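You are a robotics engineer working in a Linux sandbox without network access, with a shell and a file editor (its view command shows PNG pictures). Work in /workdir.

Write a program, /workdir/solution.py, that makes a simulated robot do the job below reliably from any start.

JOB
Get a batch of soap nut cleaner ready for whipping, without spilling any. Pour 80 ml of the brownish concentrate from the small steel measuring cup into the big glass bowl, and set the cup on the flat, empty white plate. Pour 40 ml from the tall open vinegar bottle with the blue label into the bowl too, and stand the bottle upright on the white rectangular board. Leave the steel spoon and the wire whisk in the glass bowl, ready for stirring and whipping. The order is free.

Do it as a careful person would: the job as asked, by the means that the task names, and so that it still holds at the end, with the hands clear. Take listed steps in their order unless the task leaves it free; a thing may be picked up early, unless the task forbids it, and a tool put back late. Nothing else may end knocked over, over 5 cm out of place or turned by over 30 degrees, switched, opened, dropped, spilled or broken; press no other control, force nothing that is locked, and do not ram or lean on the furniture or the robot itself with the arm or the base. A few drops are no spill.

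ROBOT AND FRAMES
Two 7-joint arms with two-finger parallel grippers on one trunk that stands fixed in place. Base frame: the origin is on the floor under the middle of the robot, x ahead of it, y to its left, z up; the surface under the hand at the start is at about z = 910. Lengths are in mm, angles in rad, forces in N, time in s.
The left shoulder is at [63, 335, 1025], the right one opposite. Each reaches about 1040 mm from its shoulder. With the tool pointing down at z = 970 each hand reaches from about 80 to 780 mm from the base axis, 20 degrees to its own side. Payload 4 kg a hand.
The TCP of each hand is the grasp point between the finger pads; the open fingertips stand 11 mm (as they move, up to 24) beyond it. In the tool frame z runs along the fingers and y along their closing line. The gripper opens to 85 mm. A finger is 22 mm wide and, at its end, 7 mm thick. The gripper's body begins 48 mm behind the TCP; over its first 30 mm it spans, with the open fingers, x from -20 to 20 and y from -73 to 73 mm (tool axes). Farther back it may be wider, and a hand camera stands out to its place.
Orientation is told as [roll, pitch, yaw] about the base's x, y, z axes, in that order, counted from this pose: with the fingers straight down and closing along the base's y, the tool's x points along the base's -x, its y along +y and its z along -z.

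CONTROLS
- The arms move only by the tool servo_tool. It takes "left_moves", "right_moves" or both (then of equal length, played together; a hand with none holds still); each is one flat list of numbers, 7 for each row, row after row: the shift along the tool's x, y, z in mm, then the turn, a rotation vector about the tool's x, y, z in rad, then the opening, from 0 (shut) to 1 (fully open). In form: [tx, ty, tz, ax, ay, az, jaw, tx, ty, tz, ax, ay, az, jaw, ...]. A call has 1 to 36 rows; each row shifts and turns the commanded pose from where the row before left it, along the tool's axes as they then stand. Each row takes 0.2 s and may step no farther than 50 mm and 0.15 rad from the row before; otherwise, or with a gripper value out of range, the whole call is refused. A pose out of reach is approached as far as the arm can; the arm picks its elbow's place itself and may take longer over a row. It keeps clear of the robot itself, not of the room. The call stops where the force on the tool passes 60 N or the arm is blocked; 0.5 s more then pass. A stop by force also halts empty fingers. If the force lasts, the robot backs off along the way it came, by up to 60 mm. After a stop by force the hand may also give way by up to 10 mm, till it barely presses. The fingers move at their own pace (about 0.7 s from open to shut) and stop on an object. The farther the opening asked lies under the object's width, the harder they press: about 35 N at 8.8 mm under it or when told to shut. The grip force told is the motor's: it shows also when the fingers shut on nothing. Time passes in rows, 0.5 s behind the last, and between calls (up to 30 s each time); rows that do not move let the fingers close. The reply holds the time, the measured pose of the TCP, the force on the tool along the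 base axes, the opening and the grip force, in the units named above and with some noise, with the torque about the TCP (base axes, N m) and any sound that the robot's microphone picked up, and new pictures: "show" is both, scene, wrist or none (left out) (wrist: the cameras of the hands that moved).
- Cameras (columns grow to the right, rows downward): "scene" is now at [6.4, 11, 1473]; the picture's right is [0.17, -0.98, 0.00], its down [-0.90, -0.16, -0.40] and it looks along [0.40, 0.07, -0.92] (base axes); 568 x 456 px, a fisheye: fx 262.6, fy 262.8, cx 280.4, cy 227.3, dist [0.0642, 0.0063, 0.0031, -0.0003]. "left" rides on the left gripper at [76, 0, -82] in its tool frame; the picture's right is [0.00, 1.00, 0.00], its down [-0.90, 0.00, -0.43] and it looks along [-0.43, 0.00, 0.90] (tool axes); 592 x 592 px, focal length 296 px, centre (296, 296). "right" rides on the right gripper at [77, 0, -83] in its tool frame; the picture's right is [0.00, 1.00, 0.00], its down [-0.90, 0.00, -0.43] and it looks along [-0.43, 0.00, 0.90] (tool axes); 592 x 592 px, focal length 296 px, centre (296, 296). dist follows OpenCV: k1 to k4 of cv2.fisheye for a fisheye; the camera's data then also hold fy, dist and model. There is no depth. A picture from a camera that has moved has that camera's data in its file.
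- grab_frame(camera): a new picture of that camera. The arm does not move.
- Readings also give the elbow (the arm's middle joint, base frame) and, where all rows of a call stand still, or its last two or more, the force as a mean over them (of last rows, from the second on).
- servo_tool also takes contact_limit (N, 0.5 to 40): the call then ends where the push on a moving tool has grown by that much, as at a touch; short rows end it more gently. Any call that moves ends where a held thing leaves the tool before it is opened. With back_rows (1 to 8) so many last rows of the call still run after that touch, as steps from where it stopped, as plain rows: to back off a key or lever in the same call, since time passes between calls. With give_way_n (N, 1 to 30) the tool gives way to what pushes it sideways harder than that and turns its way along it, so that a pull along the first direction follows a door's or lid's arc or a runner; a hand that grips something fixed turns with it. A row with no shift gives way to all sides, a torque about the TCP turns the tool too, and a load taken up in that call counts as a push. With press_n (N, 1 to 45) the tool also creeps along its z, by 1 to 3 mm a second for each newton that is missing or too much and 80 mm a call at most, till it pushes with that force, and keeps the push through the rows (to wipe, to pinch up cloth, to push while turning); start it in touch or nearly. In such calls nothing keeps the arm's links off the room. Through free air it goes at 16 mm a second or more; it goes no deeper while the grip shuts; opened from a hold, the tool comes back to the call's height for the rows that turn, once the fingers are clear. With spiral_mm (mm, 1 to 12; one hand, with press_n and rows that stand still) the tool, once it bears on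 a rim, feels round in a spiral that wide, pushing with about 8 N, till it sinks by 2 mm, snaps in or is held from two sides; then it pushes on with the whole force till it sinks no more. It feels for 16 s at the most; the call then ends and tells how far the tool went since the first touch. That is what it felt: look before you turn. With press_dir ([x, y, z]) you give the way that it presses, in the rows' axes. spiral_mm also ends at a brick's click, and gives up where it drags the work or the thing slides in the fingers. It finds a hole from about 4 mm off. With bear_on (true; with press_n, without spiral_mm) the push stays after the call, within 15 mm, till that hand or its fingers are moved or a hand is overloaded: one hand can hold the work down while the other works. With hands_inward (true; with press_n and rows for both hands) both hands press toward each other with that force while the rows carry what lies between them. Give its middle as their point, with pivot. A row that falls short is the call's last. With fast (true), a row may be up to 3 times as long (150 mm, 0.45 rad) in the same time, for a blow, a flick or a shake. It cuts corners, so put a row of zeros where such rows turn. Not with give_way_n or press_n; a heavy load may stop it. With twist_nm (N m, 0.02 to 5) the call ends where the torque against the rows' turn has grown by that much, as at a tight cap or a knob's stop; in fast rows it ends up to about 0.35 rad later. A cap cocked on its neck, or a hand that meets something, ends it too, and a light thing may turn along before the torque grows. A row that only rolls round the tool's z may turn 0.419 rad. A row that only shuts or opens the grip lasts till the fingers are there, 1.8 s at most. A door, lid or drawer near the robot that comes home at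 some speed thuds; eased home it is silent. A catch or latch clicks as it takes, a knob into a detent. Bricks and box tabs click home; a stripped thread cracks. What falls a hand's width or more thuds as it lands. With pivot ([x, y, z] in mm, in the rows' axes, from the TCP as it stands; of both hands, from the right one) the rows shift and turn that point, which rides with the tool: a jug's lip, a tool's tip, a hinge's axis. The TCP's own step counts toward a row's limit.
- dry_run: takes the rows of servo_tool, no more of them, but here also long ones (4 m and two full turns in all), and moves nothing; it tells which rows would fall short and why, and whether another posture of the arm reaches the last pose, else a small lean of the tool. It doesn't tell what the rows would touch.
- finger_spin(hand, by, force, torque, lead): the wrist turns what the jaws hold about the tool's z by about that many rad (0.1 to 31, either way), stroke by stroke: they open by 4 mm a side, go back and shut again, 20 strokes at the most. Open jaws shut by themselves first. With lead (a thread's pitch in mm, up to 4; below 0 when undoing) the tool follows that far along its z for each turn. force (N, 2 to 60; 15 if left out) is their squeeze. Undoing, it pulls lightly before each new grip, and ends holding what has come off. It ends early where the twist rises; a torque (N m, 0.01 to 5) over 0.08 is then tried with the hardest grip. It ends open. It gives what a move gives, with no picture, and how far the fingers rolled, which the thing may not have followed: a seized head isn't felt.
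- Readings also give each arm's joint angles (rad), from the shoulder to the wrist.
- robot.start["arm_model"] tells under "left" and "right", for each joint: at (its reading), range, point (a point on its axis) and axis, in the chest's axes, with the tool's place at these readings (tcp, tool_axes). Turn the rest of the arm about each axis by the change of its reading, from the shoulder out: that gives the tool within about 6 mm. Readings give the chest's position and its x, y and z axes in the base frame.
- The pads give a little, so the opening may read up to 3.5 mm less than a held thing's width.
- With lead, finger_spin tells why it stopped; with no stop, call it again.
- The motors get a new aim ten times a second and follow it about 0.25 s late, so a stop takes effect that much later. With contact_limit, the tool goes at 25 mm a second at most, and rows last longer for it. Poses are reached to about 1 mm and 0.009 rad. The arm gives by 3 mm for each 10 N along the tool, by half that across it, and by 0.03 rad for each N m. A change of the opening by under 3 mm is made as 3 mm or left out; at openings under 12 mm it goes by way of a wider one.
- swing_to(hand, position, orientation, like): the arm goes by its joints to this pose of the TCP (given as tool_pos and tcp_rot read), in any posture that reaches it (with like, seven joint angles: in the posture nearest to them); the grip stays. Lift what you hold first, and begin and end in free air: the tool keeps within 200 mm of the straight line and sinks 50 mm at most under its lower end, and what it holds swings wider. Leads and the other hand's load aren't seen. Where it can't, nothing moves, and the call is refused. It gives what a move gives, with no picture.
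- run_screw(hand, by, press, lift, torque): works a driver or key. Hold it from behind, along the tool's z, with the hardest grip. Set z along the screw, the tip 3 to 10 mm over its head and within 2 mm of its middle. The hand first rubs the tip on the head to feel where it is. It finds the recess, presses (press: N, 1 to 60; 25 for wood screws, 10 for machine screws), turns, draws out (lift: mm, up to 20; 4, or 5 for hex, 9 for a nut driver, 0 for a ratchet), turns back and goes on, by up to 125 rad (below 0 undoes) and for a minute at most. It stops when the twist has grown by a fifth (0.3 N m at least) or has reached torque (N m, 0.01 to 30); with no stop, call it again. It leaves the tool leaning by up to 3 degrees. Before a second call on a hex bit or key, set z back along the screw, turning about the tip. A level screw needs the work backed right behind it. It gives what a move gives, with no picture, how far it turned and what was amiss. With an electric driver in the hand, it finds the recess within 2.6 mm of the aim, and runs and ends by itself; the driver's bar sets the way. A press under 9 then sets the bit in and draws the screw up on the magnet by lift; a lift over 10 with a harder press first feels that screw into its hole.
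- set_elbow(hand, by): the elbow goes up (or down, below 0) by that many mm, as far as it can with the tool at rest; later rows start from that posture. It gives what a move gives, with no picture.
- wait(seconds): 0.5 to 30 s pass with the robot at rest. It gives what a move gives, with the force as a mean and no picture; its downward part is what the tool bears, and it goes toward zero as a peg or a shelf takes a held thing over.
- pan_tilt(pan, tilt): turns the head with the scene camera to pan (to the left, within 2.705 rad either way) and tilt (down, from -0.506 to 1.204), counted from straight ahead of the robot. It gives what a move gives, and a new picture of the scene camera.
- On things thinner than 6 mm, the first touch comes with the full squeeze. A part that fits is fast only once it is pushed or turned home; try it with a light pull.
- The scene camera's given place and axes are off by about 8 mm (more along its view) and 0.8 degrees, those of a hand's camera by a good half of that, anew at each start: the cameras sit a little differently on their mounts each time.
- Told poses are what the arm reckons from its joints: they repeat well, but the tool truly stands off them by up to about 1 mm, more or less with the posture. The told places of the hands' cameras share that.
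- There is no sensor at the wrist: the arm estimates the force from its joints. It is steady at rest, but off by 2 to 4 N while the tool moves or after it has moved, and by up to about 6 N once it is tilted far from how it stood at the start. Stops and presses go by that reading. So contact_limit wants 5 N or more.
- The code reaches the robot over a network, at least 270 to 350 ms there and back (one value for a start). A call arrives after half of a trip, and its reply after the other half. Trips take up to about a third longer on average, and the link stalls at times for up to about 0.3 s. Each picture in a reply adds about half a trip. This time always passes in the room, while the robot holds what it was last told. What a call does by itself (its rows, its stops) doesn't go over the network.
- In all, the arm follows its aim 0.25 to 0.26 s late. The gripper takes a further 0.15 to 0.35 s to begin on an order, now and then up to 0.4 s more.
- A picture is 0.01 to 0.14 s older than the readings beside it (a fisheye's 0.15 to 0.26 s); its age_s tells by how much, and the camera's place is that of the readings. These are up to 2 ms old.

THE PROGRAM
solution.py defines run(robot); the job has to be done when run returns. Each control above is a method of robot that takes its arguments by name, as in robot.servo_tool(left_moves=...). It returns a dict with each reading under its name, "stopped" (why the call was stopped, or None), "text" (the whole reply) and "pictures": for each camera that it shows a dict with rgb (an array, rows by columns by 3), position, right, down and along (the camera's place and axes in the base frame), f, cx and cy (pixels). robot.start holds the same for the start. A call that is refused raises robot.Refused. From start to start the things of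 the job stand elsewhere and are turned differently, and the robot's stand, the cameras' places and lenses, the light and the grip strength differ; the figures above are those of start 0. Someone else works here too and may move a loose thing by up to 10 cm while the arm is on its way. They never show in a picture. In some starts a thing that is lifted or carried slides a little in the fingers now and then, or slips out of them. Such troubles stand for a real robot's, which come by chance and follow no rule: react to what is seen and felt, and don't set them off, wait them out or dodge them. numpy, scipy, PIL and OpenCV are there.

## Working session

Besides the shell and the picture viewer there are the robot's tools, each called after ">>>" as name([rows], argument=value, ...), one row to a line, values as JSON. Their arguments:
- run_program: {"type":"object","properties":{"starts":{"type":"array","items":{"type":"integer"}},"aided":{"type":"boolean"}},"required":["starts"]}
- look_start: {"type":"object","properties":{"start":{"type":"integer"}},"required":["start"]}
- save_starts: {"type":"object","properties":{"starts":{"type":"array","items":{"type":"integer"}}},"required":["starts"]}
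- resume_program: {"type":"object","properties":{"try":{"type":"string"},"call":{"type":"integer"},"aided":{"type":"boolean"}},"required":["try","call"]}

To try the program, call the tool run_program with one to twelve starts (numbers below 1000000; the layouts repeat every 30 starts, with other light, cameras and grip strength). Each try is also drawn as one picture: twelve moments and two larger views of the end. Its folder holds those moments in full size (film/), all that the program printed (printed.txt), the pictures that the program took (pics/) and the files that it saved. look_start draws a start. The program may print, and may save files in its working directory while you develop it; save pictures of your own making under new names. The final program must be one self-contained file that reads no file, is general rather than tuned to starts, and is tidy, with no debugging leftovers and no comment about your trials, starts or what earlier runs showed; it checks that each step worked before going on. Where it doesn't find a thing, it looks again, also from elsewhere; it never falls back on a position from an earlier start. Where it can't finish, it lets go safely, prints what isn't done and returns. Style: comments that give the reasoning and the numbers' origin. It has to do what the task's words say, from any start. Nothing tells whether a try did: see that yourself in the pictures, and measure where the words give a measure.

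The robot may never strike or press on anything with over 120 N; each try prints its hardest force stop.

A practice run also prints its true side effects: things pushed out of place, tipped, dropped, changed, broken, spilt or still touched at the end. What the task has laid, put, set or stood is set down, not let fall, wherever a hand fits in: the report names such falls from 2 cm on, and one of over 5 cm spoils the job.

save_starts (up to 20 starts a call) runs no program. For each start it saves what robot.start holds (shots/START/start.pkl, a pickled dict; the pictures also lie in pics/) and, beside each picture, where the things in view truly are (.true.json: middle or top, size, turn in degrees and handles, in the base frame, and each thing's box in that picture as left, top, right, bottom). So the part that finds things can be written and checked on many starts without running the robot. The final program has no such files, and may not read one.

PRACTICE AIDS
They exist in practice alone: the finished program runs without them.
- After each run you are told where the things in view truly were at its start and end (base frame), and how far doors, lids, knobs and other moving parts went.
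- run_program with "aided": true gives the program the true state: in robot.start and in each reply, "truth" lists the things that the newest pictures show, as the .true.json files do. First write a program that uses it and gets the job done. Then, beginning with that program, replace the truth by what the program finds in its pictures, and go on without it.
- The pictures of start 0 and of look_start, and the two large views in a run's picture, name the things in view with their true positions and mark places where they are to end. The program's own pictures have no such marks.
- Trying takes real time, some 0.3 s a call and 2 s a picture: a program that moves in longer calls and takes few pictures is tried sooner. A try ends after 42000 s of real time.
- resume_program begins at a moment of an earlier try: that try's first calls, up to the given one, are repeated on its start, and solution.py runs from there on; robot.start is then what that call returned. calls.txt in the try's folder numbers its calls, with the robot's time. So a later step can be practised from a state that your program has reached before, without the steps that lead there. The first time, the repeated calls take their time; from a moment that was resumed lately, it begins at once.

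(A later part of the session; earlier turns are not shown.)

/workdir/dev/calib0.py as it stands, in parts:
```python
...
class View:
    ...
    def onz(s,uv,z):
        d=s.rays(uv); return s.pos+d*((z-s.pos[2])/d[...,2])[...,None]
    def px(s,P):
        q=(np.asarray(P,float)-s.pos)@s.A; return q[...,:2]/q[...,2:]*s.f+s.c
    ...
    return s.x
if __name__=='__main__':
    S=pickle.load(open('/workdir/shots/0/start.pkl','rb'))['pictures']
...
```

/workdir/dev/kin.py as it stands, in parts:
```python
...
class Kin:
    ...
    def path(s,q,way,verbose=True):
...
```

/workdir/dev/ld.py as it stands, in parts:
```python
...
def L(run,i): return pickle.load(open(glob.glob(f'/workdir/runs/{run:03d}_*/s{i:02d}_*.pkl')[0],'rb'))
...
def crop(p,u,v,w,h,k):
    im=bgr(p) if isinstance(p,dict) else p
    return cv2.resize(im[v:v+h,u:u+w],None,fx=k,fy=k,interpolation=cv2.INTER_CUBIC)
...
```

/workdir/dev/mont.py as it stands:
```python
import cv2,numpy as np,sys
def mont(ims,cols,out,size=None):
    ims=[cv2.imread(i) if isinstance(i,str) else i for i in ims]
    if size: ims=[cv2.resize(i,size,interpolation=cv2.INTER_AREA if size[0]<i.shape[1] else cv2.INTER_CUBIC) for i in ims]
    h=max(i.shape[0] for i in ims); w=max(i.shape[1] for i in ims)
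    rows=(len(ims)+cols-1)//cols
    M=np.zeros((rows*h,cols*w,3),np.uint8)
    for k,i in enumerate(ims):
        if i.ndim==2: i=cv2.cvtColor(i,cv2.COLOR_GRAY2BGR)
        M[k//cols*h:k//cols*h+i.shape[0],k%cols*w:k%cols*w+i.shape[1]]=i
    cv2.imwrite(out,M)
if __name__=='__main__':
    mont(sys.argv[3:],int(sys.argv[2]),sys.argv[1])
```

```bash
cd /workdir; grep -v "\[\]$" runs/006_start0/printed.txt | head -56 | cut -c1-600; cat >> dev/ld.py <<'E'
import json,os
def pics(run):
    d=glob.glob(f'/workdir/runs/{run:03d}_*')[0]
    return [f[:-5] for f in sorted(glob.glob(d+'/pics/*.json'),key=lambda f:int(os.path.basename(f).split('_')[0])) if 'true' not in f]
def pic(f):
    p=json.load(open(f+'.json')); p['rgb']=np.ascontiguousarray(cv2.imread(f+'.png')[...,::-1]); p['file']=f; return p
def tagged(run):
    d=glob.glob(f'/workdir/runs/{run:03d}_*')[0]
    tags=[l.split()[1:4] for l in open(d+'/printed.txt') if l.startswith('SNAP')]
    return [(t[0],t[1],float(t[2]),f) for t,f in zip(tags,pics(run)[3:])]
E
python3 - <<'E'
import sys; sys.path.insert(0,'dev')
from ld import *
T=tagged(6); print(len(T),len(pics(6)))
g=lambda c,t:[f+'.png' for cc,tt,_,f in T if cc==c and tt==t]
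mont(g('right','scale')[1::2]+[g('left','c46')[0],g('right','c46')[0],g('left','c80')[0],g('left','b91')[0],g('left','b95')[0],g('right','bottle')[0],g('right','held')[1],g('scene','b70')[0]],4,'v/a.png',(460,460))
E
```

```text
swung 17.7 [ 349.8 -170.8 1237.7] [0. 0.] [-1.54  0.38 -1.84  1.55 -0.39  1.46  1.3 ] [ 0.6 -0.1 -1.8] 85.3 0.0
{'stopped': None, 'text': 'every row is in reach', 'every row is in reach': '', 'truth': [{'name': 'measuring cup', 'centre': [350.0, -142.0, 936.0], 'size': [165.0, 78.0, 52.0], 'yaw': -90.0, 'tilt': 0, 'foot_top_z': [910.0, 962.0], 'handles': [[350.0, -191.0, 960.0]]}, {'name': 'glass bowl', 'centre': [635.0, 100.0, 970.0], 'size': [248.0, 248.0, 105.0], 'yaw': -90.0, 'tilt': 0, 'foot_top_z': [918.0, 1023.0]}, {'name': 'side plate', 'centre': [317.0, -391.0, 920.0], 'size': [200.0, 197.0, 20.0], 'yaw': -108.0, 'tilt': 0, 'foot_top_z': [910.0, 930.0]}, {'name': 'vinegar bottle', 'centre': [39
{'stopped': None, 'text': 'right hand would fall short: row 10, 11, 12, 13, 14, 15, 16, 17, 18, 19, 20, 21 (row 10: joint 4 at its end (1 is at the shoulder); short by 7.0 mm and 0.0 rad; no clear posture reaches the last pose from here)', 'right hand would fall short': 'row 10, 11, 12, 13, 14, 15, 16, 17, 18, 19, 20, 21 (row 10: joint 4 at its end (1 is at the shoulder); short by 7.0 mm and 0.0 rad; no clear posture reaches the last pose from here)', 'truth': [{'name': 'measuring cup', 'centre': [350.0, -142.0, 936.0], 'size': [165.0, 78.0, 52.0], 'yaw': -90.0, 'tilt': 0, 'foot_top_z': [910.0
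grip 26.8 [ 349.3 -170.6  960.4] [0.81 0.44] [-1.13  0.66 -1.35  2.22 -0.22  0.64  1.61] [-1.3  1.2 -3.2] 18.1 34.5
SNAP right held 26.8 [('measuring cup', [349.0, -143.0, 936.0], -91.0, 0)]
lift 29.9 [ 349.4 -171.1 1061.2] [1.47 0.58] [-1.36  0.5  -1.59  2.03 -0.32  0.97  1.53] [ 0.  -1.4 -5.1] 18.1 33.9
SNAP right held 29.9 [('measuring cup', [350.0, -143.0, 1036.0], -91.0, 0)]
stopped in row 7 (right hand): the force on the tool changed by as much as was asked; the commanded pose now lies on the row's line, as far along as the tool got
down 39.7 [ 515.9 -618.4  979. ] [0. 0.] [-1.57  0.57 -0.99  1.97 -0.3   0.26  1.08] [-0.6  1.   5.5] 18.1 34.8
SNAP right scale 41.7 [('measuring cup', [544.0, -619.0, 954.0], 180.0, 0), ('vinegar bottle', [393.0, 34.0, 1026.0], -117.0, 0)]
regrip 49.1 [ 515.3 -618.4  978.6] [0.72 0.52] [-1.57  0.56 -0.98  1.96 -0.29  0.26  1.07] [ 1.4 -0.7  2.4] 18.1 34.1
SNAP left c0 59.5 [('measuring cup', [631.0, 4.0, 1066.0], -130.0, 0)]
cup 20 63.9 [ 610.4  -12.1 1100.7] [3.29 0.35] [ 0.21  0.38 -0.48  1.46  0.37  0.7   0.19] [-1.1 -1.2 -0.1] 18.1 34.6
SNAP left c20w 69.2 [('measuring cup', [632.0, 1.0, 1072.0], -132.0, 20)]
cup 28 71.6 [ 609.9   -7.7 1105.1] [3.07 0.3 ] [ 0.35  0.39 -0.4   1.42  0.53  0.79  0.1 ] [ 1.4 -1.3 -1.6] 18.1 34.7
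SNAP left c28w 77.0 [('measuring cup', [633.0, 1.0, 1076.0], -133.0, 28)]
cup 34 79.2 [ 608.4   -4.8 1106.4] [3.86 0.2 ] [ 0.44  0.41 -0.35  1.39  0.63  0.86  0.05] [ 0.  -0.2  0.5] 18.1 34.2
SNAP left c34w 84.5 [('measuring cup', [632.0, 2.0, 1078.0], -134.0, 34)]
cup 40 86.6 [ 606.6   -0.2 1109.8] [2.44 0.27] [ 0.53  0.43 -0.32  1.36  0.72  0.94  0.02] [-0.1 -1.9  1.4] 18.1 34.5
SNAP left c40w 92.0 [('measuring cup', [632.0, 4.0, 1081.0], -136.0, 40)]
cup 46 94.1 [ 604.8    4.3 1110.4] [3.12 0.34] [ 0.62  0.46 -0.28  1.33  0.81  1.02 -0.01] [ 0.1 -1.4  1. ] 18.1 34.7
SNAP left c46w 100.4 [('measuring cup', [631.0, 6.0, 1083.0], -138.0, 46)]
cup 52 102.7 [ 603.2   10.7 1111. ] [3.47 0.42] [ 0.69  0.49 -0.26  1.3   0.89  1.1  -0.02] [ 1.8 -0.5  1.5] 18.1 34.7
SNAP left c52w 108.0 [('measuring cup', [630.0, 9.0, 1084.0], -140.0, 52)]
cup 58 110.0 [ 601.1   15.5 1111. ] [3.7  0.36] [ 0.76  0.53 -0.23  1.27  0.97  1.18 -0.03] [ 1.  -2.5  2. ] 18.1 34.4
SNAP left c58w 116.3 [('measuring cup', [628.0, 12.0, 1086.0], -143.0, 58)]
cup 64 118.4 [ 599.1   22.4 1114.1] [3.34 0.15] [ 0.83  0.57 -0.2   1.24  1.03  1.25 -0.03] [ 0.4 -0.8  3. ] 18.1 34.2
SNAP left c64w 123.7 [('measuring cup', [628.0, 16.0, 1090.0], -146.0, 64)]
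cup 70 125.7 [ 595.6   28.6 1117.3] [2.87 0.44] [ 0.88  0.61 -0.19  1.2   1.09  1.33 -0.01] [-1.9 -2.8  0.1] 18.1 34.8
SNAP left c70w 131.0 [('measuring cup', [625.0, 20.0, 1095.0], -149.0, 70)]
cup 80 133.5 [ 591.7   41.5 1120.8] [3.18 0.36] [ 0.97  0.69 -0.14  1.15  1.19  1.44  0.04] [ 0.  -3.1  3.5] 18.1 34.3
SNAP left c80w 138.8 [('measuring cup', [622.0, 29.0, 1102.0], -154.0, 80)]
stopped in row 7 (right hand): the force on the tool changed by as much as was asked; the commanded pose now lies on the row's line, as far along as the tool got
down 153.3 [ 520.7 -619.8  978.1] [0. 0.] [-1.54  0.56 -0.95  1.95 -0.33  0.27  1.11] [0.2 0.  1.4] 18.1 35.0
SNAP right scale 155.3 [('measuring cup', [548.0, -620.0, 954.0], -180.0, 0), ('vinegar bottle', [393.0, 34.0, 1026.0], -117.0, 0)]
regrip 164.2 [ 519.6 -619.   977.8] [1.39 0.16] [-1.55  0.56 -0.96  1.95 -0.33  0.27  1.1 ] [ 0.1 -0.1  1.5] 18.3 34.5
stopped in row 7 (right hand): the force on the tool changed by as much as was asked; the commanded pose now lies on the row's line, as far along as the tool got
plate 171.6 [ 280.7 -452.2  964.8] [0. 0.] [-2.1   0.73 -1.33  2.11 -0.06  1.05  1.85] [-0.9  0.1 -0.3] 18.3 34.1
SNAP right plate 173.6 [('measuring cup', [295.0, -427.0, 942.0], -120.0, 0)]
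grip 190.4 [ 392.5   33.8 1010.4] [0.67 0.37] [-0.59  1.15 -1.58  2.29 -0.85 -0.27  2.  ] [-1.7  0.1 -2.9] 63.1 34.2
SNAP right held 190.4 [('vinegar bottle', [392.0, 34.0, 1027.0], -116.0, 0)]
lift 193.3 [ 393.2   33.4 1140.5] [0.81 0.39] [-0.82  0.56 -1.56  2.08 -0.99  0.34  1.76] [-2.2  0.6 -8.8] 63.1 34.7
SNAP right held 193.3 [('vinegar bottle', [393.0, 34.0, 1156.0], -116.0, 0)]
stopped in row 7 (right hand): the force on the tool changed by as much as was asked; the commanded pose now lies on the row's line, as far along as the tool got
down 204.1 [ 588.1 -619.6 1028.9] [0. 0.] [-1.5   1.02 -1.5   2.18 -0.65 -0.86  1.42] [-2.4 -0.5 -0.6] 63.1 34.4
SNAP right scale 205.9 [('measuring cup', [295.0, -427.0, 942.0], -120.0, 0), ('vinegar bottle', [589.0, -621.0, 1044.0], 144.0, 0)]
regrip 212.4 [ 587.6 -619.8 1028.6] [0.62 0.5 ] [-1.5   1.02 -1.49  2.19 -0.64 -0.87  1.42] [-0.4 -1.3  4.7] 63.6 34.9
SNAP left b70 223.5 [('vinegar bottle', [672.0, -38.0, 1069.0], -155.0, 70)]
bot 80 226.4 [ 675.9  -60.  1061.3] [2.63 0.49] [1.02 0.53 0.61 1.5  0.38 0.55 0.74] [-1.3  0.3  0.4] 63.6 35.0
SNAP left b80w 233.7 [('vinegar bottle', [673.0, -44.0, 1063.0], -160.0, 80)]
bot 85 235.7 [ 676.8  -61.2 1063. ] [2.92 0.46] [1.08 0.56 0.67 1.5  0.45 0.56 0.71] [ 0.1 -1.2 -5.2] 63.6 35.1
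SNAP left b85w 243.0 [('vinegar bottle', [674.0, -45.0, 1063.0], -162.0, 85)]
bot 87 244.8 [ 676.9  -61.5 1065. ] [2.19 0.33] [1.1  0.57 0.68 1.49 0.46 0.59 0.71] [ 2.6 -1.9 -3.5] 63.6 35.2
SNAP left b87w 252.1 [('vinegar bottle', [674.0, -46.0, 1064.0], -163.0, 87)]
bot 88 253.7 [ 676.6  -61.3 1065.3] [2.65 0.44] [1.1  0.58 0.68 1.48 0.47 0.6  0.71] [ 0.6 -1.8 -3.9] 63.6 34.9
SNAP left b88w 260.9 [('vinegar bottle', [674.0, -45.0, 1064.0], -164.0, 88)]
80 83
```

View /workdir/v/a.png

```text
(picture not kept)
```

```bash
cd /workdir; ls -l --time-style=full-iso runs/006_start0/ | awk '{print $7,$9}'; ls -l --time-style=full-iso runs/006_start0/pics/*.png | awk '{print $7,$9}' | sed -n '1p;20p;40p;60p;83p'; python3 - <<'E'
import sys; sys.path.insert(0,'dev')
from ld import *
T=tagged(6)
g=lambda c,t:[cv2.imread(f+'.png') for cc,tt,_,f in T if cc==c and tt==t]
mont([crop(i,120,110,340,340,1.3) for i in g('right','scale')[:4]],4,'v/a.png')
E
```

```text
 
00:00:00.000000000 calls.txt
09:20:19.151512636 film
00:00:00.000000000 film.png
09:19:40.466357513 pics
09:19:40.479514288 printed.txt
08:39:21.781015350 solution.py
00:00:00.000000000 runs/006_start0/pics/000_left.png
00:00:00.000000000 runs/006_start0/pics/056_left.png
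00:00:00.000000000 runs/006_start0/pics/103_right.png
00:00:00.000000000 runs/006_start0/pics/162_left.png
00:00:00.000000000 runs/006_start0/pics/216_left.png
```

View /workdir/v/a.png

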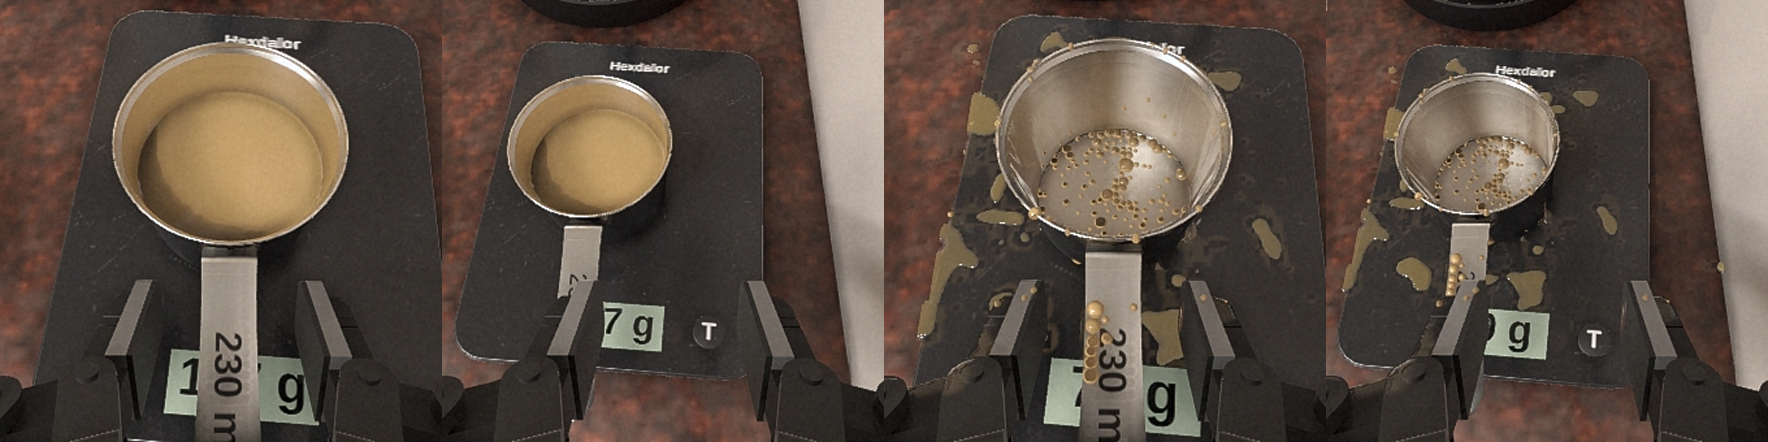

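```bash
cd /workdir; for r in runs/004* runs/005*; do ls -l --time-style=full-iso $r/ | awk '{print $7,$9}' | grep -v "^00:00"; done
cat > dev/g1.py <<'E'
from calib0 import *
from scipy import ndimage
mL=np.r_[-3.65,2.96,-11.64,np.radians([0.09,-0.02,0.09])]
ang=np.linspace(0,2*np.pi,360,endpoint=False); D=np.c_[np.cos(ang),np.sin(ang),0*ang]
def edge(V,c,z,r,mode='B'):
    im=V.rgb.astype(float); ch={'B':im[...,2],'Y':im@[.3,.59,.11],'C':im[...,2]/(im[...,0]+1)}[mode]
    for span in (8,3.5):
        rr=np.linspace(-span,span,57)
        uv=V.px(np.r_[c,z]+D[:,None]*(r+rr)[None,:,None])
        pr=ndimage.map_coordinates(ch,[uv[...,1],uv[...,0]],order=1)
        lo=pr[:,:6].mean(1,keepdims=True); hi=pr[:,-6:].mean(1,keepdims=True)
        e=r-span+2*span*np.clip(.5+((lo+hi)/2-pr)/(np.maximum(hi-lo,1e-3)*.4),0,1).mean(1)
        A=np.c_[D[:,:2],np.ones(360)]; w=np.ones(360)
        for i in range(10):
            s=np.linalg.lstsq(A*w[:,None],e*w,rcond=None)[0]; res=e-A@s; w=1/np.sqrt(1+(res/(2*np.median(abs(res))))**4)
        pts=V.px(np.r_[c,z]+D*e[:,None]); c=c+s[:2]; r=s[2]
    return c,r,np.median(abs(res)),pts[w>.5]
def fit3(Vs,r0=84):
    E=[edge(V,np.array([635.,100]),955,r0)[3] for V in Vs]
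    s=least_squares(lambda x:np.concatenate([np.linalg.norm(V.onz(e,x[2])[:,:2]-x[:2],axis=1)-x[3] for V,e in zip(Vs,E)]),[635,100,955,84],loss='soft_l1',f_scale=.2)
    return s.x,np.median(abs(s.fun))
if __name__=='__main__':
    T=tagged(6)
    Vs=[View(pic(t[3]),mL) for t in T if t[1] in('cal','watch')]
    print(fit3([View(L(5,i),mL) for i in(4,5,6)]+Vs[1:3]))
    print(fit3(Vs[1:3])); print(fit3([Vs[3]]+[View(pic(t[3]),mL) for t in T if t[:2]==('left','end')],88))
    for c,tag,t,f in T:
        if c=='left' and tag!='cal':
            V=View(pic(f),mL); o=[edge(V,np.array([635.,100]),955,87,m) for m in 'BYC']
            print(tag,t,o[0][0],' '.join('%.3f (%.2f)'%x[1:3] for x in o),V.rgb[240:260,290:310].mean((0,1)).round())
E
cd dev; python3 g1.py
```

```text
 
08:17:04.587674743 film
08:15:59.138353574 pics
08:15:52.067689489 printed.txt
08:15:10.095788674 s00_right_cup.pkl
08:15:15.218009216 s01_right_cuphigh.pkl
08:15:18.517417439 s02_left_bowl.pkl
08:15:21.166020598 s03_left_bowl.pkl
08:15:23.394716596 s04_left_tools.pkl
08:15:27.384214362 s05_left_tools.pkl
08:15:37.938683598 s06_right_bottle.pkl
08:15:39.280340416 s07_scene_.pkl
08:15:59.152540436 s08_right_bottle.pkl
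08:14:51.398456065 solution.py
 
08:23:31.519658213 film
08:23:23.158939318 pics
08:23:22.252429325 printed.txt
08:22:08.627661755 s00_right_s.pkl
08:22:13.648467819 s01_right_s.pkl
08:22:18.377939301 s02_left_s.pkl
08:22:23.047523097 s03_left_s.pkl
08:22:26.785247893 s04_left_s.pkl
08:22:34.864491643 s05_left_bowl.pkl
08:22:37.503623120 s06_left_bowl.pkl
08:22:40.885411240 s07_left_bowl.pkl
08:22:46.215790353 s08_left_bowlside.pkl
08:22:50.205939871 s09_left_bottle.pkl
08:22:52.733206625 s10_left_bottle.pkl
08:23:01.569282088 s11_right_cup.pkl
08:23:04.167968164 s12_right_cup.pkl
08:23:09.743861513 s13_right_cupside.pkl
08:23:17.883965770 s14_left_hand.pkl
08:23:23.173909682 s15_left_hand.pkl
08:22:03.243446522 solution.py
(array([634.75,  99.71, 947.35,  88.05]), np.float64(0.15208137079990536))
(array([634.61,  99.7 , 948.24,  87.94]), np.float64(0.09201197157248941))
(array([634.72,  99.43, 954.76,  92.9 ]), np.float64(0.09791748018372459))
watch 10.7 [633.34 103.06] 85.569 (0.07) 85.678 (0.08) 85.466 (0.05) [217. 172. 110.]
c0 59.5 [633.42 103.07] 85.558 (0.06) 85.633 (0.08) 85.451 (0.05) [203. 160. 102.]
c20 63.9 [633.41 103.12] 85.540 (0.06) 85.625 (0.09) 85.430 (0.05) [203. 160. 102.]
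c20w 69.2 [633.42 103.14] 85.531 (0.06) 85.616 (0.08) 85.420 (0.04) [209. 165. 106.]
c28 71.6 [633.43 103.12] 85.540 (0.06) 85.630 (0.08) 85.429 (0.04) [201. 159. 101.]
c28w 77.0 [633.41 103.14] 85.534 (0.05) 85.616 (0.08) 85.425 (0.04) [235. 186. 120.]
c34 79.2 [633.48 102.84] 86.060 (0.09) 86.136 (0.13) 85.952 (0.06) [221. 175. 113.]
c34w 84.5 [633.56 102.91] 85.866 (0.08) 85.960 (0.12) 85.745 (0.05) [236. 187. 120.]
c40 86.6 [633.54 102.69] 86.104 (0.16) 86.168 (0.22) 85.964 (0.15) [218. 172. 109.]
c40w 92.0 [633.65 102.64] 86.638 (0.08) 86.735 (0.12) 86.507 (0.05) [220. 174. 111.]
c46 94.1 [633.59 102.12] 87.408 (0.30) 87.469 (0.32) 87.375 (0.21) [200. 157.  99.]
c46 94.1 [633.89 102.04] 87.624 (0.23) 87.730 (0.24) 87.519 (0.20) [213. 168. 108.]
c46w 100.4 [633.83 102.04] 87.759 (0.07) 87.856 (0.11) 87.637 (0.05) [187. 147.  92.]
c52 102.7 [633.77 101.51] 88.657 (0.58) 88.707 (0.60) 88.518 (0.58) [199. 157. 101.]
c52w 108.0 [633.88 101.65] 88.476 (0.08) 88.567 (0.10) 88.356 (0.05) [196. 154.  97.]
c58 110.0 [633.93 101.68] 88.699 (0.13) 88.765 (0.15) 88.591 (0.10) [182. 142.  88.]
c58 110.0 [633.92 101.35] 88.863 (0.23) 88.917 (0.25) 88.733 (0.21) [189. 148.  93.]
c58w 116.3 [633.93 101.54] 88.966 (0.08) 89.035 (0.10) 88.843 (0.05) [193. 151.  95.]
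c64 118.4 [633.98 101.4 ] 89.237 (0.11) 89.294 (0.13) 89.099 (0.09) [186. 145.  91.]
c64w 123.7 [633.99 101.24] 89.434 (0.09) 89.509 (0.12) 89.302 (0.06) [180. 140.  87.]
c70 125.7 [634.02 101.21] 89.633 (0.09) 89.707 (0.11) 89.500 (0.08) [190. 149.  93.]
c70w 131.0 [634.15 101.09] 89.798 (0.09) 89.867 (0.11) 89.665 (0.07) [184. 144.  89.]
c80 133.5 [634.11 100.73] 90.307 (0.27) 90.430 (0.30) 90.151 (0.27) [191. 149.  93.]
c80w 138.8 [634.12 100.9 ] 90.182 (0.08) 90.275 (0.10) 90.045 (0.06) [175. 136.  85.]
b70 223.5 [634.08 100.82] 90.173 (0.07) 90.278 (0.09) 90.085 (0.05) [223. 177. 113.]
b80 226.4 [634.09 100.86] 90.187 (0.07) 90.288 (0.09) 90.081 (0.05) [209. 165. 106.]
b80w 233.7 [634.09 100.85] 90.188 (0.07) 90.292 (0.10) 90.085 (0.05) [210. 166. 106.]
b85 235.7 [634.09 100.89] 90.178 (0.06) 90.280 (0.10) 90.080 (0.05) [217. 171. 110.]
b85w 243.0 [634.09 100.9 ] 90.186 (0.07) 90.284 (0.10) 90.083 (0.05) [217. 172. 110.]
b87 244.8 [634.09 100.88] 90.173 (0.07) 90.280 (0.10) 90.078 (0.06) [224. 178. 114.]
b87w 252.1 [634.1  100.91] 90.164 (0.08) 90.264 (0.11) 90.064 (0.06) [191. 151.  96.]
b88 253.7 [634.08 100.9 ] 90.175 (0.06) 90.268 (0.10) 90.076 (0.05) [214. 170. 108.]
b88w 260.9 [634.08 100.9 ] 90.165 (0.07) 90.258 (0.09) 90.068 (0.05) [217. 171. 110.]
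b89 262.4 [634.09 100.88] 90.180 (0.06) 90.279 (0.10) 90.086 (0.05) [210. 166. 106.]
b89w 269.8 [634.08 100.91] 90.165 (0.07) 90.258 (0.10) 90.077 (0.05) [199. 157. 101.]
b90 271.3 [634.07 100.92] 90.166 (0.07) 90.254 (0.10) 90.079 (0.05) [209. 165. 106.]
b90 271.3 [634.08 100.91] 90.182 (0.06) 90.277 (0.09) 90.087 (0.05) [222. 175. 113.]
b90 275.1 [634.12 100.87] 90.236 (0.09) 90.338 (0.12) 90.121 (0.05) [214. 169. 108.]
b90w 282.4 [634.14 100.84] 90.280 (0.09) 90.367 (0.11) 90.168 (0.05) [199. 157. 100.]
b91 284.1 [634.21 100.84] 90.290 (0.09) 90.388 (0.11) 90.191 (0.05) [208. 164. 105.]
b91 284.1 [634.16 100.7 ] 90.341 (0.08) 90.433 (0.11) 90.240 (0.06) [198. 157. 100.]
b91 287.8 [634.15 100.78] 90.384 (0.11) 90.465 (0.14) 90.271 (0.08) [204. 161. 103.]
b91w 295.2 [634.21 100.67] 90.572 (0.10) 90.682 (0.13) 90.452 (0.07) [215. 170. 109.]
b92 296.7 [634.18 100.65] 90.640 (0.09) 90.753 (0.12) 90.522 (0.06) [224. 177. 114.]
b92 296.7 [634.12 100.71] 90.507 (0.09) 90.604 (0.11) 90.361 (0.07) [224. 177. 114.]
b92 300.6 [634.25 100.45] 90.974 (0.11) 91.055 (0.14) 90.843 (0.09) [218. 173. 111.]
b92w 307.8 [634.28 100.32] 91.253 (0.10) 91.356 (0.12) 91.124 (0.07) [223. 177. 114.]
b93 309.4 [634.24 100.23] 91.294 (0.10) 91.369 (0.12) 91.218 (0.06) [210. 166. 107.]
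b93w 316.9 [634.34  99.95] 91.682 (0.10) 91.764 (0.12) 91.568 (0.06) [232. 183. 118.]
b95 318.6 [634.5  100.12] 91.880 (0.13) 91.944 (0.15) 91.781 (0.09) [221. 175. 112.]
b95w 325.9 [634.6   99.51] 92.665 (0.15) 92.749 (0.17) 92.553 (0.10) [208. 164. 105.]
end 337.6 [634.57  99.46] 92.717 (0.10) 92.810 (0.12) 92.622 (0.07) [230. 183. 117.]
```

```bash
cd /workdir; python3 - <<'E'
import sys; sys.path.insert(0,'dev')
from ld import *
T=tagged(6)
g=lambda c,t:[cv2.imread(f+'.png') for cc,tt,_,f in T if cc==c and tt==t]
mont([crop(g('left',t)[-1],100,50,400,400,1.5) for t in ('c52','b92','b93w','b95w','end')]+[crop(g('left','cal')[-1],100,80,400,400,1.5)],3,'v/a.png')
E
```

```text
(no output)
```

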